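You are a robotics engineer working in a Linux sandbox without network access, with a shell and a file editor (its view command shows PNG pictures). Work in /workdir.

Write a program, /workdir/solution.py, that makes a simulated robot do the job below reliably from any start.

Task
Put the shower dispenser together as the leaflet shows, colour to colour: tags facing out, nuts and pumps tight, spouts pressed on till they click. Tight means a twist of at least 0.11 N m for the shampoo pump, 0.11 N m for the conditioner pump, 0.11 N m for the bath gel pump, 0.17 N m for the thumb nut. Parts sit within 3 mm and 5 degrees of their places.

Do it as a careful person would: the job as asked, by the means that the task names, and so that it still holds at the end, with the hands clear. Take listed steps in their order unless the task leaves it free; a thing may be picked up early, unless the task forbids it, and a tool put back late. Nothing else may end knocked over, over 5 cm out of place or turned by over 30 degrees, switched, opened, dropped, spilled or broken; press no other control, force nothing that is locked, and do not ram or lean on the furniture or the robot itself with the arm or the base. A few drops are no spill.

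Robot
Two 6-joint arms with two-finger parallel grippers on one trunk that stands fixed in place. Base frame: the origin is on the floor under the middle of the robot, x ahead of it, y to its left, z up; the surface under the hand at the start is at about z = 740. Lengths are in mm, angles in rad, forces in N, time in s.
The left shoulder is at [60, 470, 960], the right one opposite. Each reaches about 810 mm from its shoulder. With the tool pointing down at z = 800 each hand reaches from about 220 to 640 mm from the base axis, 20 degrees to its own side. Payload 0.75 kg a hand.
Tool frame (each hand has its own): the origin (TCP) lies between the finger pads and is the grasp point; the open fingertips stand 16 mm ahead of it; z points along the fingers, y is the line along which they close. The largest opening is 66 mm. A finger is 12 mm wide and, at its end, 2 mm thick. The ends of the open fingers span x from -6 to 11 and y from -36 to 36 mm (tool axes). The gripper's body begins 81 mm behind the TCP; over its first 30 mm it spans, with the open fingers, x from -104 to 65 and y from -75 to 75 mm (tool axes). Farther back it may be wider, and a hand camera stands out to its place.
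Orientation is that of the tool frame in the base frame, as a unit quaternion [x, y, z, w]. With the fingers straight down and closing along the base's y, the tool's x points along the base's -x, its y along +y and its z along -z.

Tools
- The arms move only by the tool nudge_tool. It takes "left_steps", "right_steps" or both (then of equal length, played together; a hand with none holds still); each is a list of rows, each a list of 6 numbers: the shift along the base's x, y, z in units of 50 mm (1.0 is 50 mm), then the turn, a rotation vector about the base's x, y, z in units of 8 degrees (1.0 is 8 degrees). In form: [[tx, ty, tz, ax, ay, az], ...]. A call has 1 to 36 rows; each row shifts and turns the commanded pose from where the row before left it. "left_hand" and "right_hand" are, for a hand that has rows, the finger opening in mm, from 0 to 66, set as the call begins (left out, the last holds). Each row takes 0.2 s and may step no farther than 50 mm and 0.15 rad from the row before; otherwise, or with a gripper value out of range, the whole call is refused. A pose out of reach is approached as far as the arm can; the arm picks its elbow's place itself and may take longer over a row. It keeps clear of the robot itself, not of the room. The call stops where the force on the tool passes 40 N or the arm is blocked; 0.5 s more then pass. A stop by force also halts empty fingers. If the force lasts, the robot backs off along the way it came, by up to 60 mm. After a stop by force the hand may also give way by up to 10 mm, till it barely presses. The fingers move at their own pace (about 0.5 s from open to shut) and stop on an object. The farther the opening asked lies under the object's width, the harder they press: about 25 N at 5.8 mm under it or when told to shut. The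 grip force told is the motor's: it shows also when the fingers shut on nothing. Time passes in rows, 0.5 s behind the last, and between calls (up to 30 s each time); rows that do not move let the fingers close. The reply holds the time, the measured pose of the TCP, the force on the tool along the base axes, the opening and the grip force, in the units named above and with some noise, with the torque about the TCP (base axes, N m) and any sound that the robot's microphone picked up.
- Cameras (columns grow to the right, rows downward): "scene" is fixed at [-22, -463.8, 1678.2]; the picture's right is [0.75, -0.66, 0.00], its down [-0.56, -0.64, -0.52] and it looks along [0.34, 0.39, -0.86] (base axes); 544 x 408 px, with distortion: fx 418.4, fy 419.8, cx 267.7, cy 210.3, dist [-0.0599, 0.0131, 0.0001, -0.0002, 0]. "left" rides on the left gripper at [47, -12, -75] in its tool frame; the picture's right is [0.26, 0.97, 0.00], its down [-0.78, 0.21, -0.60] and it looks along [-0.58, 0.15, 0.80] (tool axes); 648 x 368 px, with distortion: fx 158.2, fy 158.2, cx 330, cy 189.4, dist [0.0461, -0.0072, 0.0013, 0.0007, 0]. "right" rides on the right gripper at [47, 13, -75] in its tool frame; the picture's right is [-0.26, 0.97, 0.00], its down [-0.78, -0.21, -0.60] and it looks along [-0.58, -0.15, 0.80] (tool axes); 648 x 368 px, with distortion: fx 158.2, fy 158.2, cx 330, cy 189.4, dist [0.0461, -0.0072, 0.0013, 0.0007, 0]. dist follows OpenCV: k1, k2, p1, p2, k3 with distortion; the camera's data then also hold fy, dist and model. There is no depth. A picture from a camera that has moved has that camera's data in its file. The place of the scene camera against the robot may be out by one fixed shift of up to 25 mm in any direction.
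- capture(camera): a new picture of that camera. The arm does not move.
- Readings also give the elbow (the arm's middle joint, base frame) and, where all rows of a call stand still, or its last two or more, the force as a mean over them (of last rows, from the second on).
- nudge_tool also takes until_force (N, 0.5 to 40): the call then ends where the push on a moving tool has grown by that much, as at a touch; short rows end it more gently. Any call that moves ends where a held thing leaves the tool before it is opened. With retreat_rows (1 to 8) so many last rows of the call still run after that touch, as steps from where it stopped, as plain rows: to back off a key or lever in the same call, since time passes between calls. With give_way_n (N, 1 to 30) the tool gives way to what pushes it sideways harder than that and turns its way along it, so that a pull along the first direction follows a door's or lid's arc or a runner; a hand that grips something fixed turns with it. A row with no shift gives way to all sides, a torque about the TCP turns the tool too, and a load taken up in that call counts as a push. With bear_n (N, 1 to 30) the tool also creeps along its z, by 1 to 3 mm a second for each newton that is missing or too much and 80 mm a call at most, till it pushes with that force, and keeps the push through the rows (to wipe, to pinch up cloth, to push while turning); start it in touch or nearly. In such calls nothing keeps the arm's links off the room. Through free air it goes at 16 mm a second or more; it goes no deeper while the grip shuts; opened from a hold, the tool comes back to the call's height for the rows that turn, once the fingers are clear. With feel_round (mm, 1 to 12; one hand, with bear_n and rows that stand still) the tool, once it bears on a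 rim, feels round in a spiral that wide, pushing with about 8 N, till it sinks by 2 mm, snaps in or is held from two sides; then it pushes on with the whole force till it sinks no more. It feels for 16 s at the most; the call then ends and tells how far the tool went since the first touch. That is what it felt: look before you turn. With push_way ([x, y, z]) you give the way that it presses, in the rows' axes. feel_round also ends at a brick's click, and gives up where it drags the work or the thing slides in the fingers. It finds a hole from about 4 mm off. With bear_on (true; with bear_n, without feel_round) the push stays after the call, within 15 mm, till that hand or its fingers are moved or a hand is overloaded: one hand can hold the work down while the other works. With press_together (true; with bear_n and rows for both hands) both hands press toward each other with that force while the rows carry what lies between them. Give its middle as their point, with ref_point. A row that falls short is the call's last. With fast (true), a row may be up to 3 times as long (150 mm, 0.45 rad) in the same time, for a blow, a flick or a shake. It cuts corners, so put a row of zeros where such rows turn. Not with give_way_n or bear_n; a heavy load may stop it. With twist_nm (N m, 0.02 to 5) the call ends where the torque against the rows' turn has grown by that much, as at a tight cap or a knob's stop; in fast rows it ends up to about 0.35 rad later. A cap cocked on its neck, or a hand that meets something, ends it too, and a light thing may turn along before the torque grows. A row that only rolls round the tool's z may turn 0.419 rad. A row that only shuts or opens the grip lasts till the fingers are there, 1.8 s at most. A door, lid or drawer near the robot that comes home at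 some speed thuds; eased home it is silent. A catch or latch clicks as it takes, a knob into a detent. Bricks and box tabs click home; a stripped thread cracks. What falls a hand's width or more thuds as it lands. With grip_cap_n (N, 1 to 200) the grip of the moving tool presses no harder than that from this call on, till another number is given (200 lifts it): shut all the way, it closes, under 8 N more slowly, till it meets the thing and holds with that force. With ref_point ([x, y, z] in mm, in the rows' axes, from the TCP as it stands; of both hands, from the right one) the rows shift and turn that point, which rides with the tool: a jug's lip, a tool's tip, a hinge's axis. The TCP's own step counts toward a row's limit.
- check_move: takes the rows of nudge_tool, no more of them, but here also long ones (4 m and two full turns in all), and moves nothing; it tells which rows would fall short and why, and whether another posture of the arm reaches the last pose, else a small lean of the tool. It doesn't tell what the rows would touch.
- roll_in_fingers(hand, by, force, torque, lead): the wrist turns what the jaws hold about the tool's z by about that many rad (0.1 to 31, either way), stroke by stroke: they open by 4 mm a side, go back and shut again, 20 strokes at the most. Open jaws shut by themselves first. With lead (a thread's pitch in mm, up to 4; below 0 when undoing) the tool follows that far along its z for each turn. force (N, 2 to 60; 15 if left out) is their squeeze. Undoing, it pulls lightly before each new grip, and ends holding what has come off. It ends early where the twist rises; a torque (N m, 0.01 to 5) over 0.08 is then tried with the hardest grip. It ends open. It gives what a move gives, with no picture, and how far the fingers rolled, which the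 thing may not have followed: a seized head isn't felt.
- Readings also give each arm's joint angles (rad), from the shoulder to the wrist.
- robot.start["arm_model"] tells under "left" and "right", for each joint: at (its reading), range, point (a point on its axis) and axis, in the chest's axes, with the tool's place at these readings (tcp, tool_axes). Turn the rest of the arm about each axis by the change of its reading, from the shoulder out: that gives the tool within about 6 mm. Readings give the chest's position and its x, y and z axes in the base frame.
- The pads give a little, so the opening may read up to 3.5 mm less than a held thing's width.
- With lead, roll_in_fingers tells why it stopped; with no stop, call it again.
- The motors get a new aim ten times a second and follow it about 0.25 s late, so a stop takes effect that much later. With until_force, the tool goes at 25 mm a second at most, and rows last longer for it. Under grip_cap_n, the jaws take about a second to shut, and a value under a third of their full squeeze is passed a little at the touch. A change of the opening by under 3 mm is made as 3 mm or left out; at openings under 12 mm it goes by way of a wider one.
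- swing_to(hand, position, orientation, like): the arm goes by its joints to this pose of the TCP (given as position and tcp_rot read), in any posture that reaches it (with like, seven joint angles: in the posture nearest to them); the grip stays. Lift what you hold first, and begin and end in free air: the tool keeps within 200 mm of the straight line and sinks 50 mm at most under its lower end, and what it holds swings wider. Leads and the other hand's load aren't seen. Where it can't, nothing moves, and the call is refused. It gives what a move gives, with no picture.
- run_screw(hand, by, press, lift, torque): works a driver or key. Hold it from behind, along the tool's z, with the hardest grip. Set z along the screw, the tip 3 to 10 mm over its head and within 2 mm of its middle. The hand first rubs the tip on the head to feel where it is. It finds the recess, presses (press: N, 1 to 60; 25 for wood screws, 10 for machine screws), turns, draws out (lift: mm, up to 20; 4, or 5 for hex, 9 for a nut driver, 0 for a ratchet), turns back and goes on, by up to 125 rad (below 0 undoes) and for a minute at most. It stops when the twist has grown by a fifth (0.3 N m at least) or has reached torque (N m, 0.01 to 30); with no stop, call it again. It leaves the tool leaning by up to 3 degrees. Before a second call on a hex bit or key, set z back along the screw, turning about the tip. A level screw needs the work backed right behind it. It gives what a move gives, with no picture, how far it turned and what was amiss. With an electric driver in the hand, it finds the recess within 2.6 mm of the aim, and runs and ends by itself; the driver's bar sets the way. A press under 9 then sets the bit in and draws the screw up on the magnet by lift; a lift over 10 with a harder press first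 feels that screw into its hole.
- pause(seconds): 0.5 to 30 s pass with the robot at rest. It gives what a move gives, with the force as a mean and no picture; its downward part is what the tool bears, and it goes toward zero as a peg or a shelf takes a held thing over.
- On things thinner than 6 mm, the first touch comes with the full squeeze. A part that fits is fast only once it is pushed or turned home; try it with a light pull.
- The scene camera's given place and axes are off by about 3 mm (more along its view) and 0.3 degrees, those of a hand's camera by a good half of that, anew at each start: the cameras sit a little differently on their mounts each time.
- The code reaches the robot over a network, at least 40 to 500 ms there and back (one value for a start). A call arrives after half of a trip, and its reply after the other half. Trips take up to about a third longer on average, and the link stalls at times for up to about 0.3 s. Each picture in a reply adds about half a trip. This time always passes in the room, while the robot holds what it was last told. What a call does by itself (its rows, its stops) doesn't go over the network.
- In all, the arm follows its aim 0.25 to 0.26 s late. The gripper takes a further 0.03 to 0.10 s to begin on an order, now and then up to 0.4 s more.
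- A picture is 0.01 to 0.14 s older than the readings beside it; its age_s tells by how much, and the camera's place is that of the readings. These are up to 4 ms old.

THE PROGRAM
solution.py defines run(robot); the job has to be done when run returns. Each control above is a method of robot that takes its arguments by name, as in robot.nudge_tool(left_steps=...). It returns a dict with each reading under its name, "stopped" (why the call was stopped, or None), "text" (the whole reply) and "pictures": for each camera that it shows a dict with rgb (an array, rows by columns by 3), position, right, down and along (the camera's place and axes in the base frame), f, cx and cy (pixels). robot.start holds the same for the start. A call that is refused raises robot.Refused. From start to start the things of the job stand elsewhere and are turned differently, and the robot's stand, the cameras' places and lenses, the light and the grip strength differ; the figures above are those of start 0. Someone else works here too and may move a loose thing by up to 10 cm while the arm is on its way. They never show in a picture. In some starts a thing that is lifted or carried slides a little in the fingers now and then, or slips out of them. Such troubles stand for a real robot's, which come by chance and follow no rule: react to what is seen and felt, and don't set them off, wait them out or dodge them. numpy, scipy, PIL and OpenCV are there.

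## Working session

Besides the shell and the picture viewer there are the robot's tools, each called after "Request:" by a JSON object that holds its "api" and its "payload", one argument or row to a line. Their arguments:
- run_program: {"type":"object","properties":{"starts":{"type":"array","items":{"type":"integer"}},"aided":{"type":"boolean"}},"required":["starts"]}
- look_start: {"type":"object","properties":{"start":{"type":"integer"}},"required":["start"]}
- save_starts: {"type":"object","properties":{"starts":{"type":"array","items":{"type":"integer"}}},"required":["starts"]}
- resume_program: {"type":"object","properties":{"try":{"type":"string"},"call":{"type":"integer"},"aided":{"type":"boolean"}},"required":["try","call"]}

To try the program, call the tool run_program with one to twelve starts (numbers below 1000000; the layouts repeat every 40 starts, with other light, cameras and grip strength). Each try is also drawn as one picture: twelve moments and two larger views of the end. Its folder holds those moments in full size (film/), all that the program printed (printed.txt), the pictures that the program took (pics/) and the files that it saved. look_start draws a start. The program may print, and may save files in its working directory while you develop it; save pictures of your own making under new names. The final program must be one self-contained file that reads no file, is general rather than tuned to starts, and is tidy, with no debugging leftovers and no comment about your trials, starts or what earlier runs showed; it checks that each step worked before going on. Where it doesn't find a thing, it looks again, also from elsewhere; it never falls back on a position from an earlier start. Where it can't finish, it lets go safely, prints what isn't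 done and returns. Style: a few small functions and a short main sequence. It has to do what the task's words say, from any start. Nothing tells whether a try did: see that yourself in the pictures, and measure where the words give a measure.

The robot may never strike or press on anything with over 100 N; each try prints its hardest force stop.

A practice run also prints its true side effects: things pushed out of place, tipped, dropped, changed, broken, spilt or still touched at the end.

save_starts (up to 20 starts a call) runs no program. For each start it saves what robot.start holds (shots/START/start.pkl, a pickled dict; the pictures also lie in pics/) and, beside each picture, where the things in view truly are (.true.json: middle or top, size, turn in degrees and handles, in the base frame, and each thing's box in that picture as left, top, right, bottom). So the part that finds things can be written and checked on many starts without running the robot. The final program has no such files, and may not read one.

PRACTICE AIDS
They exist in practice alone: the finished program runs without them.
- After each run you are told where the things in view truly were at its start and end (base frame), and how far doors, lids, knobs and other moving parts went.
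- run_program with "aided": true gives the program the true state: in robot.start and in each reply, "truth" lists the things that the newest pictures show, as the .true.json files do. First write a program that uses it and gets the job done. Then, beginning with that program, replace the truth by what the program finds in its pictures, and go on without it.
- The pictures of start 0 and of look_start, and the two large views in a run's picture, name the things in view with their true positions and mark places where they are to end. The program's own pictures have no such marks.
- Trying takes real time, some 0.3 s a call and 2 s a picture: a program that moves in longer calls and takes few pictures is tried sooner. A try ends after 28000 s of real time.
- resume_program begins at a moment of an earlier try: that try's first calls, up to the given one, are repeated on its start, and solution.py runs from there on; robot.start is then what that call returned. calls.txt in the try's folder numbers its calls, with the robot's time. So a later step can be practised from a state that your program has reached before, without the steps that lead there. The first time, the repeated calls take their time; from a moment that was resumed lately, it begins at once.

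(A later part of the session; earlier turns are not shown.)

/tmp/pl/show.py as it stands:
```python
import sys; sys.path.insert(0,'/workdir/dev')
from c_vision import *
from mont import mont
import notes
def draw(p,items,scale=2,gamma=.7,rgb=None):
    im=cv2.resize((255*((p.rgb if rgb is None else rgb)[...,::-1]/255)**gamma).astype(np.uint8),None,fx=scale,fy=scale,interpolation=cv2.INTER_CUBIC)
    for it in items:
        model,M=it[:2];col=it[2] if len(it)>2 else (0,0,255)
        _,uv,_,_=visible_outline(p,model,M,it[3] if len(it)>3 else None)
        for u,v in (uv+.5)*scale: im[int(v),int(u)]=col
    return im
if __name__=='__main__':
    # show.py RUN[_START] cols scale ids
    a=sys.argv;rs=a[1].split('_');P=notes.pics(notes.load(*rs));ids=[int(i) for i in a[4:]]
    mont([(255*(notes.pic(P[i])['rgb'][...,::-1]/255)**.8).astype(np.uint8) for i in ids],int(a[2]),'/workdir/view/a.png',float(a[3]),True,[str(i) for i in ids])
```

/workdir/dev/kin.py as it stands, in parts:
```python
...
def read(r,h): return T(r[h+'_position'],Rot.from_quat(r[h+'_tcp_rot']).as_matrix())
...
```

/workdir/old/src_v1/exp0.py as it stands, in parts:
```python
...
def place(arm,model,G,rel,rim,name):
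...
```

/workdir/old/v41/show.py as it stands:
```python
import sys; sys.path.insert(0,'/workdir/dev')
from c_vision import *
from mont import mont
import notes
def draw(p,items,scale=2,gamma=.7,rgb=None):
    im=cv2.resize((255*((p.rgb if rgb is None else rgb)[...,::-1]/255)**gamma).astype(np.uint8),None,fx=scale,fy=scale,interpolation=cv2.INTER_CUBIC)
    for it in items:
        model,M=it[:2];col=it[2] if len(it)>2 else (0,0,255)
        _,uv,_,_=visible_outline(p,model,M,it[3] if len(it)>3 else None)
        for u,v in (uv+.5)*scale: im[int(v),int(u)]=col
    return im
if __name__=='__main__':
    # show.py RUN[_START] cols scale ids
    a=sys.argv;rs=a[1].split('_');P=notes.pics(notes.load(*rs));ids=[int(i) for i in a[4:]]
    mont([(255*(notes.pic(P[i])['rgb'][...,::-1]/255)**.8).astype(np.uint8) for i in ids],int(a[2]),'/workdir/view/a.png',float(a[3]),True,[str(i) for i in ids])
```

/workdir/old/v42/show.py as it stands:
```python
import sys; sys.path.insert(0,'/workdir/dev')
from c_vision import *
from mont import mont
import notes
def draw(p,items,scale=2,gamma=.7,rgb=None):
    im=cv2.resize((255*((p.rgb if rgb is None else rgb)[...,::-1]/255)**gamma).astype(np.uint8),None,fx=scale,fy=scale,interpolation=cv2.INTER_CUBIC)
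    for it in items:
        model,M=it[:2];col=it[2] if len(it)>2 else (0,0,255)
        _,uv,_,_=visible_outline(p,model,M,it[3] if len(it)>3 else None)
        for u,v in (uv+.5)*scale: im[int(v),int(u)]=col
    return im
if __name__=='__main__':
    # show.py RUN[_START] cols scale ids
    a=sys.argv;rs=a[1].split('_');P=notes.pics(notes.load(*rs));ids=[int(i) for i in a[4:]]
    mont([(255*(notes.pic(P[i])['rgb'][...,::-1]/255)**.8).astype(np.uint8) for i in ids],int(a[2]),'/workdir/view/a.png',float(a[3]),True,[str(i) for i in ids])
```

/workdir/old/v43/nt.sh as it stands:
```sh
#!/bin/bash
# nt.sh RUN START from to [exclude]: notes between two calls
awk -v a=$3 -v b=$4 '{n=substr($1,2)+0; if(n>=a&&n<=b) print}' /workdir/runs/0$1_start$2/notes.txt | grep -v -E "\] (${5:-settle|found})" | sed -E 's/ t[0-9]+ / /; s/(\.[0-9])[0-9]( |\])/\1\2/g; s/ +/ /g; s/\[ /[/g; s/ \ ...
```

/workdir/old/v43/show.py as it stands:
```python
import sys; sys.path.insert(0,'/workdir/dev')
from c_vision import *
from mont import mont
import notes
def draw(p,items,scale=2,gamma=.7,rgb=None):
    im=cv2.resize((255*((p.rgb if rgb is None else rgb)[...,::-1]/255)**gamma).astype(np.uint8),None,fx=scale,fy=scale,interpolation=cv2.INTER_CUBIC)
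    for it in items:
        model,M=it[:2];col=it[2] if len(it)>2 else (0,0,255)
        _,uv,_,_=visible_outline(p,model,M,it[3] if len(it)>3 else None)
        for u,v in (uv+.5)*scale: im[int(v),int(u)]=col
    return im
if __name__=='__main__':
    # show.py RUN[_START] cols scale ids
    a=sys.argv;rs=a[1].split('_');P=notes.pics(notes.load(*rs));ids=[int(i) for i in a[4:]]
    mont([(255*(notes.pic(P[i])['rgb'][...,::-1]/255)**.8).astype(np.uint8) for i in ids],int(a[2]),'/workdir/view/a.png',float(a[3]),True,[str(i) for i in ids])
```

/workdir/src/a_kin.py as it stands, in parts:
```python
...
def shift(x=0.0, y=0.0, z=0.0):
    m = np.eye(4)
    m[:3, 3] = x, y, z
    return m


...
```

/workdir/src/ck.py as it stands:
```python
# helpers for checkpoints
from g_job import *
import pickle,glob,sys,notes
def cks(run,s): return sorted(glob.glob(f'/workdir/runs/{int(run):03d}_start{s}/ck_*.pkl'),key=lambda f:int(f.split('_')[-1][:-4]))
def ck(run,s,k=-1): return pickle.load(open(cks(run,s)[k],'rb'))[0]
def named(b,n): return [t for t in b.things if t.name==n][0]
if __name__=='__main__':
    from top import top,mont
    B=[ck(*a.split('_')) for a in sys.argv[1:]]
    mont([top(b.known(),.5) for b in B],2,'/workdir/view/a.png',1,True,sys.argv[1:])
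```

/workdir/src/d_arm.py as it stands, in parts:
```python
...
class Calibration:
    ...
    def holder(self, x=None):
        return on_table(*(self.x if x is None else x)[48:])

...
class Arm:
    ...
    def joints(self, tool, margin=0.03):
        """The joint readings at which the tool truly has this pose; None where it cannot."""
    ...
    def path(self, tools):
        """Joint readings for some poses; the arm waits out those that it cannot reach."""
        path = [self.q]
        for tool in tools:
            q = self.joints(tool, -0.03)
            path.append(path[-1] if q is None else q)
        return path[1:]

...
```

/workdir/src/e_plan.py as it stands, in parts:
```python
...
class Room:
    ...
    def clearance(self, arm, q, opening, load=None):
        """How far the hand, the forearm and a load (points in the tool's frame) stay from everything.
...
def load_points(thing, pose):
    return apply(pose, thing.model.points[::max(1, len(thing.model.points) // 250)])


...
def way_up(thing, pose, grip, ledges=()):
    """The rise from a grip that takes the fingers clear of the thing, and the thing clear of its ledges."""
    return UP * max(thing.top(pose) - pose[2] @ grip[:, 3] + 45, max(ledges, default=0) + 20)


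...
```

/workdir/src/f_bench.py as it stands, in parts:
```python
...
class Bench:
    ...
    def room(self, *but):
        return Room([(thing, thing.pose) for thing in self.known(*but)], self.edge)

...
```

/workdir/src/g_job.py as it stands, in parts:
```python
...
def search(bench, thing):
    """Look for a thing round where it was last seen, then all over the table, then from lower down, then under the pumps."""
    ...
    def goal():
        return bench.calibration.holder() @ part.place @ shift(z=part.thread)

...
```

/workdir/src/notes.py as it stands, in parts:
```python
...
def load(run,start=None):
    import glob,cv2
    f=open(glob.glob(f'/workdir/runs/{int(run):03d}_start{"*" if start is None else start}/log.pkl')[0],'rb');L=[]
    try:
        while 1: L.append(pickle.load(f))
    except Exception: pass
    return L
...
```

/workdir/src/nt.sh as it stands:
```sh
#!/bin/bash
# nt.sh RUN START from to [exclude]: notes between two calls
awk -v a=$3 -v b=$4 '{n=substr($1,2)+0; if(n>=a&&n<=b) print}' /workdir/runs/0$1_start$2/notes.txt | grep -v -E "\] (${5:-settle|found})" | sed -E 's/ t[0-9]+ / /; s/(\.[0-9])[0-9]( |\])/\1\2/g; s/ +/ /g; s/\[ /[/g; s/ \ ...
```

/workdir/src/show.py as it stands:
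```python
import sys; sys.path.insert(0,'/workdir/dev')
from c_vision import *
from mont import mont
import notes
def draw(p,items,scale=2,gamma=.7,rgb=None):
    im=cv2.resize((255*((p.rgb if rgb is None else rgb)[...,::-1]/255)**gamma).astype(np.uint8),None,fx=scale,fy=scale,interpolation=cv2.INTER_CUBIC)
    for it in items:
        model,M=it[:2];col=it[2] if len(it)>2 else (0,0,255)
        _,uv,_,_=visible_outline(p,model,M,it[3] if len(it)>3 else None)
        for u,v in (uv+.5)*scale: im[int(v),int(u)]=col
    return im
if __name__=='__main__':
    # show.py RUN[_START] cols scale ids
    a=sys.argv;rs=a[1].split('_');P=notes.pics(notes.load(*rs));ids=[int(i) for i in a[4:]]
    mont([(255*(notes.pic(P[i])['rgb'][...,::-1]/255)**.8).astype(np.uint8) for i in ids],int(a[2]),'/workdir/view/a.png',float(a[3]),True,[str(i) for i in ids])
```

```bash
cd /workdir/src; cat notes.py; cat > sy.py <<'E'
import re,glob,sys
for f in sorted(g for r in sys.argv[1:] for g in glob.glob(f'/workdir/runs/0{r}_start*/notes.txt')):
    L=open(f).read().split('\n');cur=None
    for l in L:
        m=re.search(r'chose (.*spout) (\w+) ([\d.]+) \S+ \[.*\] ([\d.]+)',l)
        if m: cur=dict(n=m[1][:4],arm=m[2][0],lean=float(m[4]),yaws=[],np=0)
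        if not cur: continue
        m=re.search(r'p(\d+)\] yaw (\S+) TRUE.*yaw (\S+) tilt (\S+)',l)
        if m: cur['yaws'].append((m[2][:4],m[3],m[4]));cur['p']=m[1]
        m=re.search(r'press (\d+) \[(.*?)\]',l)
        if m: cur['np']=m[1];cur['tw']=m[2].split()[-1]
        m=re.search(r'placed TRUE.*yaw (\S+) tilt',l)
        if m and cur['yaws']:
            print(f.split('/')[3][1:].replace('start',''),cur['n'],cur['arm'],'p',cur['p'],'lean',round(cur['lean']),*cur['yaws'][-1],'press',cur['np'],cur.get('tw'),'->',m[1]);cur=None
E
python3 sy.py 42 43 45 46
```

```text
import numpy as np,time
np.set_printoptions(precision=2,suppress=True,linewidth=200)
STATE=dict(f=None,t=0,n=0,pic=-1)
def note(*a):
    s=' '.join(f'{x:.2f}' if isinstance(x,(float,np.floating)) else str(x) for x in a)
    if STATE['f']: print(f"[{STATE['n']} t{STATE['t']:.0f} p{STATE['pic']}]",s,file=STATE['f'],flush=True)
    else: print(s)
import pickle
class Logged:
    """wraps the robot; every call and its reply go to log.pkl"""
    def __init__(s,robot):
        s._r=robot;s.start=robot.start;s.Refused=robot.Refused;s.f=open('log.pkl','wb');STATE['f']=open('notes.txt','w');s.truth={}
        s._keep('start',{},robot.start)
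    def _keep(s,name,kw,r):
        import cv2
        STATE['t']=r.get('time',STATE['t'])
        if name=='capture': STATE['pic']+=1
        out={k:v for k,v in r.items() if k not in('pictures','arm_model')}
        if name=='capture': out['pictures']={c:{**p,'rgb':cv2.imencode('.png',p['rgb'],[cv2.IMWRITE_PNG_COMPRESSION,1])[1]} for c,p in r['pictures'].items()}
        pickle.dump(dict(name=name,kw=kw,r=out,n=STATE['n'],extra=STATE.pop('extra',None)),s.f);s.f.flush()
        s.last=r
    def __getattr__(s,name):
        def call(**kw):
            r=getattr(s._r,name)(**kw);STATE['n']+=1;s._keep(name,kw,r);return r
        return call
def load(run,start=None):
    import glob,cv2
    f=open(glob.glob(f'/workdir/runs/{int(run):03d}_start{"*" if start is None else start}/log.pkl')[0],'rb');L=[]
    try:
        while 1: L.append(pickle.load(f))
    except Exception: pass
    return L
def pics(L):
    out=[];r=None
    for l in L:
        if 'time' in l['r'] and 'left_position' in l['r']: r=l['r']
        if l['name']=='capture': c=l['kw']['camera'];out.append(dict(cam=c,raw=l['r']['pictures'][c],r=r,truth=l['r'].get('truth'),n=l['n'],extra=l['extra']))
    return out
def pic(s):
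    import cv2
    return {**s['raw'],'rgb':cv2.imdecode(s['raw']['rgb'],1)}
OFF={'holder':(0,0,69),'refill':(0,0,69),'tag':(0,0,17),'plate':(0,0,3),'nut':(0,0,6),'pump':(0,0,-37),'spout':(0,-13,10)}
def compare(bench,thing,pose):
    """truth minus estimate, in the holder's frame"""
    from a_kin import apply,on_table,inv,DEG,yaw_of
    T=bench.robot.last.get('truth');T=T['things'] if isinstance(T,dict) else (T or [])
    for t in T:
        if t['name']=='dispenser holder': STATE['H']=on_table(*t['centre'][:2],t['yaw']*DEG)
    c=[t for t in T if t['name']==thing.name]
    if not c or 'H' not in STATE: return ''
    L=inv(bench.calibration.holder())@pose;e=apply(L,OFF[thing.name.split()[-1]]);t=min(c,key=lambda t:np.linalg.norm(apply(inv(STATE['H']),t['centre'])-e))
    return f"TRUE {(apply(inv(STATE['H']),t['centre'])-e).round(1)} yaw {(t['yaw']-(yaw_of(STATE['H'])+yaw_of(L))/DEG+180)%360-180:.0f} tilt {t['tilt']}"
def checkpoint(bench,part):
    r=bench.robot;bench.robot=None
    for a in bench.arms: a.robot=None
    pickle.dump((bench,STATE.get('H')),open(f"{'ck' if part else 'tk'}_{STATE['n']}.pkl",'wb'));bench.robot=r
    for a in bench.arms: a.robot=r
    if part: note('=====',part.name,'real',round(time.time()-T0))
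T0=time.time()
def where(robot,name):
    from a_kin import apply,inv
    T=robot.last.get('truth');T=T['things'] if isinstance(T,dict) else (T or [])
    return ' '.join(f"<{apply(inv(STATE['H']),t['centre']).round()} t{t['tilt']}>" for t in T if t['name']==name)
45_101 cond r p 109 lean 16 -0.0 -0 2 press 13 0.02 -> 0
45_101 sham l p 113 lean 8 -0.1 -1 1 press 9 0.09 -> -1
45_101 bath r p 117 lean 8 0.01 0 1 press 13 0.19 -> 0
45_104 sham l p 113 lean 8 -0.0 -0 1 press 9 0.49 -> 0
45_104 cond r p 117 lean 0 0.88 -1 5 press 13 -0.11 -> -1
45_104 bath r p 121 lean 24 -0.6 -2 2 press 9 0. -> 0
45_105 sham r p 119 lean 40 -0.1 -0 2 press 13 -0.42 -> -1
45_105 cond r p 125 lean 16 0.14 2 2 press 9 -0.01 -> 2
45_105 bath r p 130 lean 40 0.46 0 7 press 28 0.17 -> 1
45_108 sham r p 108 lean 16 0.58 -1 2 press 9 0.1 -> -1
45_108 cond r p 112 lean 8 0.38 1 2 press 9 -0.04 -> 1
45_108 bath r p 116 lean 0 0.16 -1 7 press 17 0.12 -> -2
45_41 bath l p 133 lean 40 -0.2 1 3 press 13 0.08 -> 1
45_41 cond r p 137 lean 16 0.32 0 1 press 9 -0.2 -> 0
45_41 sham r p 141 lean 32 0.26 -1 6 press 13 -0.2 -> -1
45_91 sham l p 128 lean 0 0.78 -0 4 press 9 0.52 -> 0
45_91 cond r p 132 lean 16 -0.1 1 3 press 9 0.03 -> 1
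45_91 bath r p 138 lean 0 -0.2 -1 0 press 13 0.12 -> 0
45_93 cond r p 124 lean 40 -0.3 -2 2 press 17 0.82 -> -1
45_93 bath l p 130 lean 0 0.15 3 6 press 9 0.06 -> 3
45_93 sham l p 134 lean 16 0.21 -1 2 press 9 0.02 -> -1
46_110 sham l p 143 lean 0 0.04 1 2 press 13 0.16 -> 1
46_110 cond r p 149 lean 34 0.02 -5 5 press 13 -0.58 -> -6
46_110 bath r p 153 lean 8 -0.7 -2 2 press 17 0.01 -> 0
46_111 cond l p 127 lean 16 -0.3 2 3 press 9 -0.16 -> 2
46_111 sham r p 133 lean 40 -0.9 1 4 press 22 1.35 -> 5
46_111 bath l p 153 lean 8 -0.2 3 2 press 13 -0.21 -> 2
46_112 sham r p 119 lean 0 -0.0 1 0 press 9 0.05 -> 1
46_112 cond r p 123 lean 0 0.63 2 1 press 9 -0.19 -> 0
46_112 bath r p 127 lean 8 -0.0 -1 0 press 9 0.52 -> 0
46_113 sham l p 112 lean 0 -0.0 2 3 press 22 0.22 -> 2
46_113 cond l p 119 lean 0 -0.3 2 2 press 9 0.03 -> 2
46_113 bath r p 127 lean 24 0.41 0 5 press 9 -0.32 -> 0
46_115 bath r p 110 lean 0 0.08 -1 1 press 9 0.2 -> -1
46_115 cond r p 114 lean 0 -0.0 -1 0 press 9 0.16 -> -1
46_115 sham r p 118 lean 0 -0.0 -1 0 press 9 0.03 -> -1
46_116 sham l p 108 lean 0 0.42 2 3 press 13 -0.04 -> 1
46_116 cond r p 112 lean 8 0.84 -2 3 press 9 -0.35 -> -4
46_116 bath r p 116 lean 8 -0.2 -0 5 press 17 0.05 -> 0
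46_117 sham l p 112 lean 16 0.30 -1 3 press 9 0.06 -> 0
46_117 cond r p 116 lean 16 -0.0 -2 7 press 17 0.05 -> 0
46_117 bath r p 120 lean 0 -0.0 -2 6 press 17 0.17 -> -1
46_118 sham r p 118 lean 40 -0.0 -2 5 press 13 -0.29 -> -3
46_118 cond r p 122 lean 16 0.92 -1 7 press 9 -0.03 -> -1
46_118 bath r p 132 lean 0 0.47 -2 2 press 0 None -> -2
46_142 sham l p 116 lean 8 0.29 -1 1 press 0 None -> -1
46_142 cond l p 168 lean 40 0.28 1 1 press 9 -0.11 -> 1
46_142 bath r p 172 lean 8 -0.4 1 2 press 9 -0.04 -> 1
46_147 bath r p 129 lean 0 0.33 1 3 press 13 0.07 -> 1
46_147 cond r p 135 lean 16 0.49 -2 5 press 9 0.14 -> -2
46_147 sham r p 139 lean 0 0.01 1 3 press 0 None -> 1
```

```bash
cd /workdir/src; cat > py.py <<'E'
from notes import *
import sys,glob
for run in sys.argv[1:]:
  for d in sorted(glob.glob(f'/workdir/runs/0{run}_start*')):
    s=d.split('start')[1];L=load(run,s);H=None;hist={}
    for l in L:
        T=l['r'].get('truth');T=T['things'] if isinstance(T,dict) else (T or [])
        for t in T:
            if t['name']=='dispenser holder': H=t['yaw']
        for t in T:
            if t['name'].endswith(' pump') and abs(t['centre'][2]-835)<=1 and t['tilt']<3:
                h=hist.setdefault(t['name'],[]);y=(t['yaw']-H)%360
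                if not h or h[-1][1]!=y: h.append((l['n'],y))
    for k,h in hist.items(): print(run,s,k[:4],' '.join(f'{n}:{y:.0f}' for n,y in h[-9:]))
E
python3 py.py 46; python3 - <<'E'
import sys;sys.path.insert(0,'/workdir/src')
from notes import *
L=load(46,111)
for l in L[925:938]:
    T=l['r'].get('truth');T=T['things'] if isinstance(T,dict) else (T or [])
    print(l['n'],l['name'],l['r'].get('heard'),l['r'].get('right_gripper_width'),[(t['name'][-5:],t['centre'],t['yaw'],t['tilt']) for t in T if t['name'] in('shampoo spout','shampoo pump','shampoo refill')])
E
```

```text
46 110 sham 561:316 565:231 570:226
46 110 cond 628:290 632:216 642:207 848:208 852:209 876:208
46 110 bath 753:125 761:29 767:25
46 111 bath 663:253 664:254 667:137 676:135 1063:136 1068:135
46 111 cond 774:75 779:76 781:359 789:350 893:351 897:352
46 111 sham 846:276 849:192 854:185 855:186 923:185 924:186 935:188
46 112 sham 636:90 642:9 648:8 649:3 802:2 805:3
46 112 cond 708:92 712:9 713:8 717:3 718:4 832:5 834:4
46 112 bath 772:127 777:25 778:26 782:21 783:22
46 113 sham 475:271 478:192 483:185 658:186
46 113 bath 548:144 549:145 552:144 553:137 722:138 724:139 734:140 754:139 780:140
46 113 cond 606:269 610:189 611:188 615:177 650:178
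46 115 bath 468:91 472:8 477:356
46 115 cond 538:183 541:184 542:81 548:74 549:75
46 115 sham 603:180 609:105 610:106 614:96
46 116 sham 452:285 456:203 461:200
46 116 cond 516:258 520:175 525:170 660:169
46 116 bath 582:270 586:187 591:182 692:183
46 117 sham 447:181 449:180 450:78 455:75 644:74 649:75
46 117 cond 522:255 525:256 526:206 527:205 530:198 672:199
46 117 bath 591:252 596:170 600:164 693:165
46 118 sham 506:301 509:302 510:219 516:214 682:215
46 118 cond 568:262 571:263 572:193 577:187 578:188 708:189
46 118 bath 643:347 651:267 656:258
46 142 sham 488:251 491:145 496:144
46 142 cond 557:299 560:208 565:205 604:206
46 142 bath 621:359 624:260 628:259 629:255 848:256 850:257
46 147 bath 606:232 610:132 617:127 863:128
46 147 cond 681:274 685:275 686:181 687:182 690:181 691:179 692:180 742:181
46 147 sham 766:220 771:216
925 capture None None [('efill', [398.0, 89.0, 817.0], 13.0, 0), (' pump', [398.0, 89.0, 835.0], -159.0, 0), ('spout', [402.0, 77.0, 909.0], 17.0, 3)]
926 nudge_tool None 23.2 [('efill', [398.0, 89.0, 817.0], 13.0, 0), (' pump', [398.0, 89.0, 835.0], -159.0, 0), ('spout', [401.0, 77.0, 909.0], 17.0, 3)]
927 capture None None [('efill', [398.0, 89.0, 817.0], 13.0, 0), (' pump', [398.0, 89.0, 835.0], -159.0, 0), ('spout', [401.0, 77.0, 909.0], 17.0, 3)]
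928 nudge_tool None 23.2 [('efill', [398.0, 89.0, 817.0], 13.0, 0), (' pump', [397.0, 89.0, 835.0], -159.0, 0), ('spout', [401.0, 77.0, 909.0], 17.0, 4)]
929 capture None None [('efill', [398.0, 89.0, 817.0], 13.0, 0), (' pump', [397.0, 89.0, 835.0], -159.0, 0), ('spout', [401.0, 77.0, 909.0], 17.0, 4)]
930 nudge_tool None 23.2 [('efill', [398.0, 89.0, 817.0], 13.0, 1), (' pump', [398.0, 89.0, 835.0], -159.0, 1), ('spout', [401.0, 78.0, 909.0], 18.0, 1)]
931 nudge_tool None 23.2 [('efill', [397.0, 89.0, 817.0], 13.0, 0), (' pump', [397.0, 89.0, 835.0], -159.0, 0), ('spout', [400.0, 77.0, 910.0], 18.0, 1)]
932 nudge_tool None 23.2 [('efill', [396.0, 88.0, 817.0], 14.0, 1), (' pump', [396.0, 88.0, 835.0], -159.0, 1), ('spout', [398.0, 76.0, 910.0], 18.0, 2)]
933 nudge_tool snap 23.2 [('efill', [397.0, 89.0, 817.0], 14.0, 1), (' pump', [397.0, 89.0, 835.0], -159.0, 1), ('spout', [400.0, 77.0, 909.0], 18.0, 1)]
934 nudge_tool None 23.2 [('efill', [396.0, 89.0, 820.0], 15.0, 1), (' pump', [396.0, 89.0, 838.0], -158.0, 1), ('spout', [400.0, 77.0, 911.0], 19.0, 1)]
935 nudge_tool None 35.1 [('efill', [397.0, 89.0, 817.0], 15.0, 0), (' pump', [397.0, 89.0, 835.0], -157.0, 0), ('spout', [402.0, 77.0, 908.0], 20.0, 0)]
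936 nudge_tool None 35.1 [('efill', [397.0, 89.0, 817.0], 15.0, 0), (' pump', [397.0, 89.0, 835.0], -157.0, 0), ('spout', [402.0, 77.0, 908.0], 20.0, 0)]
937 nudge_tool None 35.1 [('efill', [397.0, 89.0, 817.0], 15.0, 0), (' pump', [397.0, 89.0, 835.0], -157.0, 0), ('spout', [402.0, 77.0, 908.0], 20.0, 0)]
```

```bash
cd /workdir/src; cat /tmp/r1; ls ../runs/046*/grips.pkl; cat replay.py t_pu.py t_gr.py t_gr2.py mid.py; python3 mid.py 46 3 110:145,146,147,148,149 116:112
```

```text
../runs/046_start110/grips.pkl
../runs/046_start111/grips.pkl
../runs/046_start112/grips.pkl
../runs/046_start113/grips.pkl
../runs/046_start114/grips.pkl
# replay.py RUN START...: runs the program against the logged replies and keeps the inputs of the close looks
import sys,os
if os.environ.get('OLD'): sys.path.insert(0,'/workdir/old/'+os.environ['OLD'])
import pickle,json,glob,notes,g_job,f_bench,cv2
from g_job import *
class Fake:
    Refused=RuntimeError
    def __init__(s,L,start): s.L=L;s.k=0;s.start=start;s.last=L[0]['r'];s.pic=-1
    def __getattr__(s,name):
        def call(**kw):
            s.k+=1;l=s.L[s.k];assert l['name']==name,(s.k,name);r=dict(l['r']);s.last=r
            if name=='capture': s.pic+=1;r['pictures']={c:{**p,'rgb':cv2.imdecode(p['rgb'],1)} for c,p in r['pictures'].items()}
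            return r
        return call
g_job.checkpoint=lambda *a:None
sg=g_job.study_grip
def study_grip(bench,arm,*a):
    prior=arm.in_hand;p=sg(bench,arm,*a)
    OUT.append(dict(pic=bench.robot.pic,args=a,side=arm.side,name=arm.held.name,prior=prior,post=arm.in_hand,mount=bench.calibration.mount(arm),opening=arm.opening,tool=arm.tool(),holder=bench.calibration.holder(),H=notes.STATE.get('H')));return p
g_job.study_grip=study_grip
run=int(sys.argv[1])
for s in sys.argv[2:]:
    L=notes.load(run,s);d=f'/workdir/runs/{run:03d}_start{s}';st=dict(L[0]['r']);OUT=[];notes.STATE['f']=open('/tmp/rp'+s,'w')
    st['pictures']={c:{**json.load(open(f'{d}/pics/000_{c}.json')),'rgb':cv2.imread(f'{d}/pics/000_{c}.png')} for c in('left','right')}
    try: g_job.run(Fake(L,st))
    except Exception as e: print(s,'ended',repr(e))
    with open(d+'/grips.pkl','wb') as f:
        for o in OUT: pickle.dump(o,f)
    print(s,len(OUT))
from stock import *
from show import mont,draw
def grips_of(run,s):
    out=[]
    with open(f'/workdir/runs/{run:03d}_start{s}/grips.pkl','rb') as f:
        try:
            while 1: out.append(pickle.load(f))
        except EOFError: return out
if __name__=='__main__':
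  for d in sorted(glob.glob('/workdir/runs/045*/grips.pkl')):
    s=d.split('start')[1].split('/')[0];T=open(d.replace('grips.pkl','notes.txt')).read().split('\n')
    for g in grips_of(45,s):
        if 'pump' in g['name'] and g['args']==():
            down=-g['post'][:3,2];lean=-np.arctan2(-down[0],down[2])/DEG;i=g['pic']
            get=lambda key,p:[t.split(key)[1].strip() for t in T if f' p{p}] {key}' in t]
            print(s,i,g['side'][0],'lean',round(lean),'y',down[1].round(2),get('edges',i),get('hover',i),'learn',[x[:8] for x in get('learn',i)],'rakes',len(get('raked',i)),len(get('raked',i+1)),get('edges',i+1),[x[5:] for x in get('passed',i+1)])
from t_pu import *
D=[]
for d in sorted(glob.glob('/workdir/runs/045*/grips.pkl')):
    s=d.split('start')[1].split('/')[0];P=notes.pics(notes.load(45,s));T=open(d.replace('grips.pkl','notes.txt')).read().split('\n')
    for g in grips_of(45,s):
        g['s']=s;g['raw']=P[g['pic']];g['notes']=[t.split('] ',1)[1] for t in T if f" p{g['pic']}] " in t and t.split('] ')[1].split()[0] in('edges','hover','passed')];D.append(g)
pickle.dump(D,open('/workdir/view/grips45.pkl','wb'))
from t_pu import *
D=pickle.load(open('/workdir/view/grips45.pkl','rb'));b=ck(45,41,0)
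def pict(g):
    p=Picture(notes.pic(g['raw']));p.screens=[(fingers(round(g['opening'])),inv(g['mount']))];return p
if __name__=='__main__':
  ims=[];labs=[]
  for g in D:
    t=named(b,g['name'])
    if isinstance(t,(Nut,Spout)): continue
    d=six_of(inv(PADS)@g['post']@inv(g['prior'])@PADS)/UNITS
    if norm(d[:3])>2.5 or norm(d[3:])>3.5:
        p=pict(g);h=inv(g['mount']);print(g['s'],g['pic'],g['name'],g['args'],d.round(0),[contrast(p,t.model,[h@g[k]])[0].round(2) for k in('prior','post')],g['notes'])
        ims.append(draw(p,[(t.model,h@g['prior'],(255,0,0)),(t.model,h@g['post'],(0,0,255))],1)[60:,180:480]);labs.append(f"{g['s']}:{g['pic']}")
  mont(ims,5,'/workdir/view/a.png',1,True,labs)
# mid.py RUN cols START:ids ...: the middle part of hand pictures
from show import *
ims=[];labs=[]
for a in sys.argv[3:]:
    s,ids=a.split(':');P=notes.pics(notes.load(sys.argv[1],s))
    for i in map(int,ids.split(',')): ims.append((255*(notes.pic(P[i])['rgb'][:260,190:470,::-1]/255)**.7).astype(np.uint8));labs.append(f'{s}:{i}')
mont(ims,int(sys.argv[2]),'/workdir/view/a.png',1,True,labs)
```

View /workdir/view/a.png

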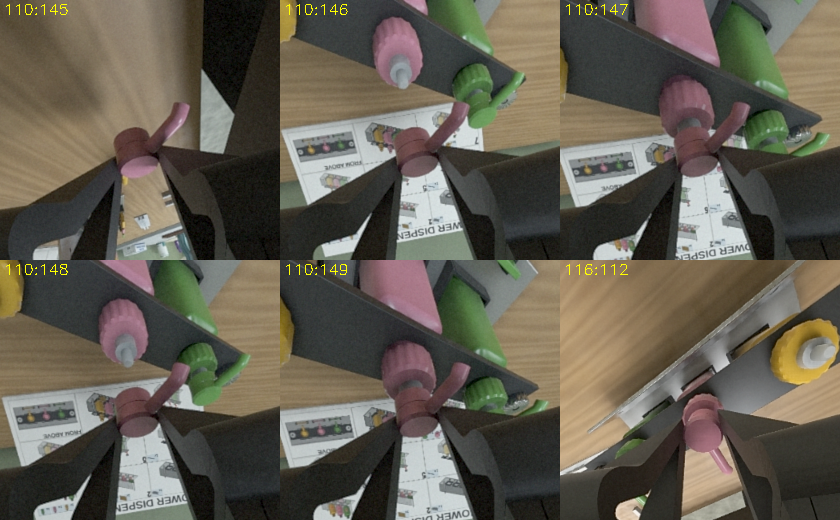

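```bash
cd /workdir/src; export OMP_NUM_THREADS=1; cat > t_nw.py <<'E'
from ck import *
import time
for s,n in ((111,966),(111,868),(110,797),(117,613),(142,643),(147,785)):
    b=pickle.load(open(f'/workdir/runs/046_start{s}/tk_{n}.pkl','rb'))[0]
    for a in b.arms:
        if a.held is None:
            if not a.parked: print(s,n,a.side,'empty',a.q.round(2),b.room().clearance(a,a.q,a.opening))
            continue
        p=a.held;goal=b.calibration.holder()@p.place@shift(z=p.thread)
        T=shift(*way_up(p,goal,inv(a.in_hand),p.ledges))@goal@inv(a.in_hand);q=a.joints(T);room=b.room();load=load_points(p,a.in_hand)
        print(s,n,a.side,p.name,'q',a.q.round(2),'goal',q,a.joints(T,-1),room.clearance(a,a.q,a.opening,load),None if q is None else room.clearance(a,q,a.opening,load))
E
python3 t_nw.py; ./nt.sh 46 111 855 872;  ./nt.sh 46 117 600 616; ./nt.sh 46 147 772 790; sed -n 100,141p a_kin.py
```

```text
111 966 left bath gel spout q [-0.69  0.4   1.94  0.11  0.68 -0.8 ] goal None [-0.61  0.96  0.35 -0.05  1.73 -0.02] 30.0 None
111 868 right conditioner spout q [ 0.79  0.47  2.04 -1.08  0.82 -0.83] goal None None 30.0 None
110 797 left shampoo spout q [-1.16  0.79  1.22  0.08  1.15  1.21] goal None None 28.815071109022178 None
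117 613 right shampoo spout q [ 0.84  0.36  2.27 -1.48  0.55 -0.83] goal None [ 1.14  1.    0.39 -0.46  1.34 -2.27] 30.0 None
142 643 right shampoo spout q [-0.04  0.37  2.39  1.17  0.89 -2.7 ] goal None None 30.0 None
147 785 right bath gel spout q [0.29 0.27 2.17 0.09 0.72 1.14] goal None [ 0.71  0.96  0.32  0.08  1.91 -0.33] 30.0 None
[855 p121] screwed 2.0 TRUE [-0.1 0.6 0.] yaw -174 tilt 0
[856 p121] ===== conditioner spout real 1596
[856 p121] chose conditioner spout right 4.7 24 [466.2 110.7 898.] 40.0 0
[859 p122] locate conditioner spout 0.9 96 [0.2 -0.2 0.4 0.0 0.0 0.3] TRUE [0.5 -0.3 -2.2] yaw 1 tilt 0
[866 p122] grasp 24 23.2 31.1 [2.7 -4.1 -1.7 1.0 1.1 0.9]
[868 p123] in hand conditioner spout [2.8 -0.4 5.6 -5.2 8.6 7.2]
[868 p123] TROUBLE the right arm finds no clear way
[869 p123] chose conditioner spout right 7.0 24.7 [386.9 -35. 746.5] 31.3 0
[872 p123] set down [-3.5 0.9 -1.0 0.7 1.3 1.0]
[600 p106] STOPPED stopped in row 4 (right hand): the torque grew by the amount asked
[600 p106] stroke 0.1 True 32.0 [0.6 0.4 1.3 -0. -0.8] [-0.09, 0.05, -0.0] 
[601 p106] screwed 1.9 TRUE [-0.1 -0.7 0.] yaw 164 tilt 0
[602 p106] ===== shampoo spout real 1107
[602 p106] chose shampoo spout right 4.8 24 [422.5 90.9 898.] 40.0 0
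[604 p107] locate shampoo spout 0.9 97 [0.5 -0.3 -0.3 0.0 -0.0 0.1] TRUE [0.1 -1.6 0.1] yaw 0 tilt 0
[611 p107] grasp 24 23.2 27.1 [0.4 0.5 0.1 0.0 0.1 0.3]
[613 p108] in hand shampoo spout [-0.3 -0.0 0.8 0.7 4.8 -0.9]
[613 p108] TROUBLE the right arm finds no clear way
[614 p108] chose shampoo spout right 7.2 24.7 [295. -118.0 746.5] 35.1 0
[772 p117] screwed 2.4 TRUE [0.7 -0.2 0.] yaw -144 tilt 0
[773 p117] ===== bath gel spout real 1456
[773 p117] chose bath gel spout right 2.0 24 [469.0 -83.7 898.] 0.0 0
[776 p118] locate bath gel spout 0.8 87 [-2.2 1.0 0.1 -0.0 -0. -0.9] TRUE [2.4 0.5 0.4] yaw -0 tilt 0
[783 p118] grasp 24 22.8 28.1 [0.0 3.4 -1.1 -0.3 -0.3 0.1]
[785 p119] in hand bath gel spout [0.2 -0.0 0.0 0.0 -2.3 -1.6]
[785 p119] TROUBLE the right arm finds no clear way
[786 p119] chose bath gel spout right 5.2 24.3 [304.2 -235.7 746.5] 2.3 0
[789 p119] set down [1.9 1.4 0.0 0.4 -0.1 0.0]
JOINT_AXIS = (2, 1, 1, 2, 1, 2)
LINK = (np.eye(4), np.eye(4), shift(59.55, 0, 300), shift(z=FOREARM), np.eye(4), np.eye(4))


def frames(side, q):
    """The frame behind each of the six joints, then that of the tool."""
    out = [shift(*SHOULDER[side])]
    for link, axis, angle in zip(LINK, JOINT_AXIS, q):
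        out.append(out[-1] @ link @ turn(axis, angle))
    return np.array(out[1:] + [out[-1] @ shift(z=HAND)])


def forward(side, q):
    return frames(side, q)[-1]


def inverse(side, tool):
    """Joint angles, elbow up, for a tool pose; None where it is too far."""
    wrist = tool[:3, 3] - tool[:3, 2] * HAND - SHOULDER[side]
    cos = (wrist @ wrist - UPPER ** 2 - FOREARM ** 2) / (2 * UPPER * FOREARM)
    if abs(cos) > 1:
        return None
    bend = np.arccos(cos)
    swing = np.arctan2(wrist[1], wrist[0])
    rise = np.arctan2(norm(wrist[:2]), wrist[2]) - np.arctan2(FOREARM * np.sin(bend), UPPER + FOREARM * cos)
    w = (turn(2, swing) @ turn(1, rise + bend)).T @ tool
    return np.array([swing, rise - CRANK, bend + CRANK, np.arctan2(w[1, 2], w[0, 2]),
                     np.arccos(np.clip(w[2, 2], -1, 1)), np.arctan2(w[2, 1], -w[2, 0])])


def jacobian(side, q):
    f = frames(side, q)
    axes = f[range(6), :3, JOINT_AXIS]
    return np.r_[np.cross(axes, f[6, :3, 3] - f[:6, :3, 3]).T, axes.T]


def weight_torque(q):
    """About what the arm's own weight puts on each joint (N m)."""
    sin, cos = np.sin([q[1] + q[2], q[3], q[4]]), np.cos([q[1] + q[2], q[3], q[4]])
    elbow = 3.75 * sin[0] + 0.9 * (sin[0] * cos[2] + cos[0] * cos[1] * sin[2])
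    return np.array([0, elbow + 6.12 * np.sin(q[1] + CRANK), elbow, -0.9 * sin[0] * sin[1] * sin[2],
                     0.9 * (cos[0] * sin[2] + sin[0] * cos[1] * cos[2]), 0])
```

```bash
cd /workdir/src; ./nt.sh 46 142 684 790; ./nt.sh 46 118 705 745; ./nt.sh 46 113 710 785
```

```text
[685 p120] locate conditioner spout 0.3 40 [0.7 0.8 -0.1 -0. 0. 2.2] TRUE [1.1 2. 0.1] yaw -0 tilt 0
[689 p122] chose conditioner spout right 8.7 24 [285.7 -130.7 746.5] 0.0 0
[691 p123] locate conditioner spout 0.3 30 [1.0 0.1 -0.0 0.0 -0. 0.7] TRUE [1. 1.7 -0.1] yaw 0 tilt 0
[695 p125] chose conditioner spout right 8.7 24 [285.7 -130.7 746.5] 0.0 0
[697 p126] locate conditioner spout 0.3 31 [0.7 0.1 -0.0 0.0 -0. 0.9] TRUE [0.9 1.9 0.1] yaw 1 tilt 0
[701 p128] chose conditioner spout right 9.3 24 [269.2 -114.2 746.5] 0.0 0
[703 p129] locate conditioner spout 0.3 34 [0.9 0.4 -0.1 0. -0.0 53.6] TRUE [0.8 1.7 0.1] yaw 1 tilt 0
[703 p129] TROUBLE the conditioner spout does not stay where it is seen
[709 p131] chose conditioner spout right 8.7 24 [285.7 -130.7 746.5] 0.0 0
[711 p132] locate conditioner spout 0.3 31 [0.5 0.1 -0.1 0. -0.0 0.5] TRUE [0.7 2.1 0.3] yaw 2 tilt 0
[715 p134] chose conditioner spout right 9.5 24 [269.2 -114.2 746.5] 16.0 0
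[717 p135] locate conditioner spout 0.9 94 [0.7 0.9 0.6 0. 0.0 76.8] TRUE [0.8 2. -0.6] yaw -0 tilt 0
[717 p135] chose conditioner spout right 8.6 24 [285.7 -130.7 746.5] 0.0 0
[719 p136] locate conditioner spout 0.2 29 [0.4 -0.0 -0.1 0.0 -0.0 -1.0] TRUE [0.9 1.5 -0.5] yaw 1 tilt 0
[723 p138] chose conditioner spout right 8.7 24 [285.7 -130.7 746.5] 0.0 0
[725 p139] locate conditioner spout 0.2 28 [0.4 0.2 -0.0 0.0 -0. 0.5] TRUE [0.9 2.3 0.3] yaw 1 tilt 0
[729 p141] chose conditioner spout right 8.7 24 [285.7 -130.7 746.5] 0.0 0
[731 p142] locate conditioner spout 0.3 37 [0.3 0.5 -0.1 -0. 0. 1.1] TRUE [0.9 2.2 0.3] yaw 1 tilt 0
[731 p142] TROUBLE the conditioner spout does not stay where it is seen
[739 p145] locate conditioner spout 0.4 40 [-5.7 10.6 0.0 -0.0 0.0 63.0] TRUE [4. 0.9 1.7] yaw -70 tilt 0
[739 p145] chose conditioner spout right 8.7 24 [285.7 -130.7 746.5] 0.0 0
[741 p146] locate conditioner spout 0.2 29 [0.3 0.2 -0.0 0. -0.0 -0.1] TRUE [0.9 1.8 0.1] yaw 1 tilt 0
[745 p148] chose conditioner spout right 9.5 24 [269.2 -114.2 746.5] 16.0 0
[747 p149] locate conditioner spout 0.9 101 [0.8 0.5 0.5 -0.0 -0.0 76.2] TRUE [0.8 1.9 -0.5] yaw 0 tilt 0
[747 p149] chose conditioner spout right 8.6 24 [285.7 -130.7 746.5] 0.0 0
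[749 p150] locate conditioner spout 0.2 28 [-0.1 -0.3 -0.0 0. -0.0 -0.9] TRUE [0.7 2. -0.4] yaw 1 tilt 0
[753 p152] chose conditioner spout right 9.5 24 [269.2 -114.2 746.5] 16.0 0
[755 p153] locate conditioner spout 0.9 99 [0.9 0.1 0.5 0. -0.0 76.3] TRUE [0.7 2. -0.4] yaw 0 tilt 0
[755 p153] chose conditioner spout right 8.6 24 [285.7 -130.7 746.5] 0.0 0
[757 p154] locate conditioner spout 0.3 31 [-0.2 -0.3 -0.1 0.0 -0.0 -1.3] TRUE [0.7 2.2 -0.2] yaw 1 tilt 0
[757 p154] TROUBLE the conditioner spout does not stay where it is seen
[765 p157] locate conditioner spout 0.6 54 [-5.4 3.1 -0.1 0.0 -0.0 37.8] TRUE [0.3 2.1 2.2] yaw -96 tilt 0
[765 p157] TROUBLE no hand can move the conditioner spout
[767 p157] chose bath gel spout right 5.8 24 [386.9 -385. 746.5] 0.0 0
[769 p158] locate bath gel spout 0.8 88 [1.3 -2.2 0.5 -0.0 -0.0 -0.7] TRUE [-1.3 1.4 -0.1] yaw 0 tilt 0
[776 p158] grasp 24 22.7 33.4 [0.4 1.4 -3.6 -0.6 0.8 -0.5]
[778 p159] in hand bath gel spout [-1.4 -0.0 -0.0 -0.0 -4.3 0.8]
[781 p159] set down [-0.5 3.9 -1.0 0.6 0.1 -0.0]
[789 p162] locate conditioner spout 0.4 48 [-6.3 4.6 -0.5 -0. 0. 44.7] TRUE [1.9 2.3 2.6] yaw -84 tilt 0
[789 p162] chose conditioner spout right 9.5 24 [470. -48.0 746.5] 8.0 0
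[706 p121] sink [-0.7 -1.1 0.4 -0.1 0.0 0.]
[707 p122] in hand conditioner spout [0.0 -0.0 0.3 -0.3 -0.6 0.8]
[707 p122] passed 0.8 TRUE [0.4 0.5 0.5] yaw -1 tilt 7
[707 p122] yaw 0.9 TRUE [0.4 0.5 0.5] yaw -1 tilt 7
[708 p122] press 9 [-0.8 -2.8 0.1 -0.2 -0.4 -0.0] [4.8, 10.9, 12.9] snap
[711 p122] placed TRUE [-1.1 -0.5 0.] yaw -1 tilt 0
[711 p122] ===== bath gel spout real 1378
[711 p122] chose bath gel spout right 11.9 24 [371.9 -43.6 898.] 8.0 0
[713 p123] locate bath gel spout 0.8 85 [-0.5 -0.1 -0.1 -0. -0.0 1.6] TRUE [-2.8 1.1 0.2] yaw -1 tilt 0
[716 p123] grasp 24 0.0 25.8 [-0.5 -6.1 -7.0 0.2 0.1 0.1]
[716 p123] TROUBLE the fingers did not shut as they should
[718 p123] chose bath gel spout right 11.5 24 [371.9 -43.6 898.] 8.0 0
[720 p124] locate bath gel spout 0.8 92 [14.5 7.5 -0.6 0.0 -0.0 -0.6] TRUE [-2.6 1.7 0.9] yaw -1 tilt 0
[720 p124] chose bath gel spout right 12.9 24 [371.9 -43.6 898.] 16.0 0
[723 p125] locate bath gel spout 0.7 69 [0.7 3.0 -0.3 -0.0 -0. -1.3] TRUE [0.4 1.8 1.2] yaw 1 tilt 0
[730 p125] grasp 24 0.0 25.9 [3.8 2.6 -3.5 -0.2 0.1 -0.3]
[730 p125] TROUBLE the fingers did not shut as they should
[732 p125] chose bath gel spout right 12.8 24 [371.9 -43.6 898.] 24.0 0
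[734 p126] locate bath gel spout 0.8 74 [13.7 -5.5 -0.2 0. -0.0 5.8] TRUE [-0.3 0.9 1.4] yaw 1 tilt 0
[734 p126] chose bath gel spout right 15.0 24 [460.7 -184.2 746.5] 40.0 0
[736 p127] locate bath gel spout 0.7 87 [-2.9 -0.6 -0.9 -0.0 0.0 0.2] TRUE [-1.6 3.6 2.4] yaw 1 tilt 0
[742 p127] grasp 24 23.1 32.8 [-0.8 -1.2 -0.0 0.0 -0.5 -0.0]
[744 p128] in hand bath gel spout [1.1 -1.2 4.2 -5.8 2.2 -6.6]
[711 p120] grasp 24 23.1 33.2 [-4.2 2.4 -0.7 -0.6 -1.5 -0.3]
[713 p121] in hand bath gel spout [-2.8 0.3 4.4 -0.5 4.4 -0.3]
[716 p122] in hand bath gel spout [-0.1 0.0 0.1 0.3 -3.0 0.1]
[716 p122] learn 0.5 121 before [-0.3 0.3 0.0 -0.4 0.0 0.4] holder [415.2 111.3 -94.2] chi 2
[716 p122] hover TRUE [-0.3 -5.4 0.6] yaw -1 tilt 6
[723 p122] sink [-0.8 3.4 9.4 1.0 -1. 0.4]
[724 p122] raked 0.7 [0.8 3.0 9.8 0.4 -0.2 0.7]
[725 p122] sink [2.2 1.4 9.1 0.7 -1.2 0.3]
[726 p122] raked 1 [1.2 2.5 9.6 1.1 -0.4 -0.2]
[727 p122] sink [-1.7 -1.4 9.3 0.8 -0.2 -0.0]
[728 p122] raked 1.3 [1.1 3.0 9.4 0.9 -0.3 0.0]
[729 p122] sink [-1.7 -1.1 9.2 0.8 -0.3 -0.]
[730 p122] raked 0.7 [0.9 1.9 9.4 1.0 -0.7 -0.0]
[731 p122] sink [-0.2 0.7 8.7 0.4 -1.1 0.4]
[732 p122] raked 1.7 [1.6 5.9 9.6 0.6 -0.9 0.8]
[733 p122] sink [-2.2 0.6 9.2 1.2 -0.3 0.6]
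[733 p122] TROUBLE the bath gel spout does not go in
[734 p122] chose bath gel spout right 4.1 24.6 [414.6 36.2 898.] 57.4 0
[736 p123] in hand bath gel spout [-0.4 -0. 0.2 0.2 -4.9 0.1]
[736 p123] learn 0.5 151 before [0.0 -2.9 0.0 -1.2 -0. 0.1] holder [415.1 111.3 -94.2] chi 2
[736 p123] hover TRUE [-1. -5.4 1.4] yaw 0 tilt 4
[743 p123] sink [1.0 2.5 9.4 0.5 -1.0 0.4]
[744 p123] raked 0.7 [2.4 1.5 9.4 0.3 -0.5 0.4]
[745 p123] sink [-0.2 1.5 9.1 -0.0 -1.4 0.7]
[746 p123] raked 1 [2.4 3.6 10.0 0.2 -0.4 0.4]
[747 p123] sink [-1.9 0.9 9.2 1.0 -0.6 -0.2]
[748 p123] raked 1.3 [3.8 4.7 10.0 0.3 -0.7 0.3]
[749 p123] sink [-0.9 2.1 9.3 1.1 -0.5 0.2]
[750 p123] raked 0.7 [2.0 1.6 9.3 0.4 -0.6 0.4]
[751 p123] sink [0. 2.8 9.0 0.5 -0.9 0.6]
[752 p123] raked 1.7 [3.7 4.4 9.2 0.2 -0.9 0.4]
[753 p123] sink [-0.8 0. 9.0 1.2 -0.9 -0.0]
[753 p123] TROUBLE the bath gel spout does not go in
[754 p123] chose bath gel spout right 6.0 24.6 [390.7 -375.7 746.5] 52.4 0
[758 p123] set down [6.8 -0.3 0.8 0.9 -0.8 0.9]
[760 p123] chose bath gel spout right 3.4 24 [414.5 36.1 898.] 24.0 0
[762 p124] locate bath gel spout 0.7 70 [2.1 -2.2 -0.0 -0.0 -0.0 -1.0] TRUE [1.1 2.2 -0.8] yaw -0 tilt 0
[766 p124] grasp 24 22.1 32.9 [-1.7 0.8 0.1 -0.3 -1.0 -0.4]
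[768 p125] in hand bath gel spout [0.1 0.2 0.7 3.1 6.4 -8.1]
[770 p126] in hand bath gel spout [-1.9 -0.0 1. -0.4 -1.8 1.2]
[770 p126] learn 0.6 436 before [0.8 -0.3 -0.8 -0.1 -0.2 -0.1] holder [415.1 111.2 -94.1] chi 1
[770 p126] hover TRUE [-0.4 1.8 2.6] yaw 0 tilt 3
[777 p126] sink [-1.5 0.6 6.2 0.2 -0.1 0.3]
[778 p126] raked 0.7 [-0.6 2.7 6.5 -0.2 0.2 -0.1]
[779 p126] sink [-1.0 1.6 6.2 -0.0 0.0 -0.1]
[780 p126] raked 1 [-2.5 0.5 -2.0 -0.9 0.9 -0.1]
[781 p126] sink [-0.2 -0.9 -2.3 -0.0 -0.1 -0.4]
[782 p127] in hand bath gel spout [0.0 -0.0 0.2 -0.0 1.1 0.0]
[782 p127] passed 1.2 TRUE [-1. 1.4 3.7] yaw 0 tilt 5
[782 p127] yaw 0.4 TRUE [-1. 1.4 3.7] yaw 0 tilt 5
[783 p127] press 9 [-0.2 -1.0 -0.2 -0.2 -0.0 -0.3] [-1.8, -6.3, 12.8] snap
```

```bash
cd /workdir/src; python3 mid.py 46 4 142:123,135,145,157 118:123,125,127,128 113:120,121,122,123
```

```text
(no output)
```

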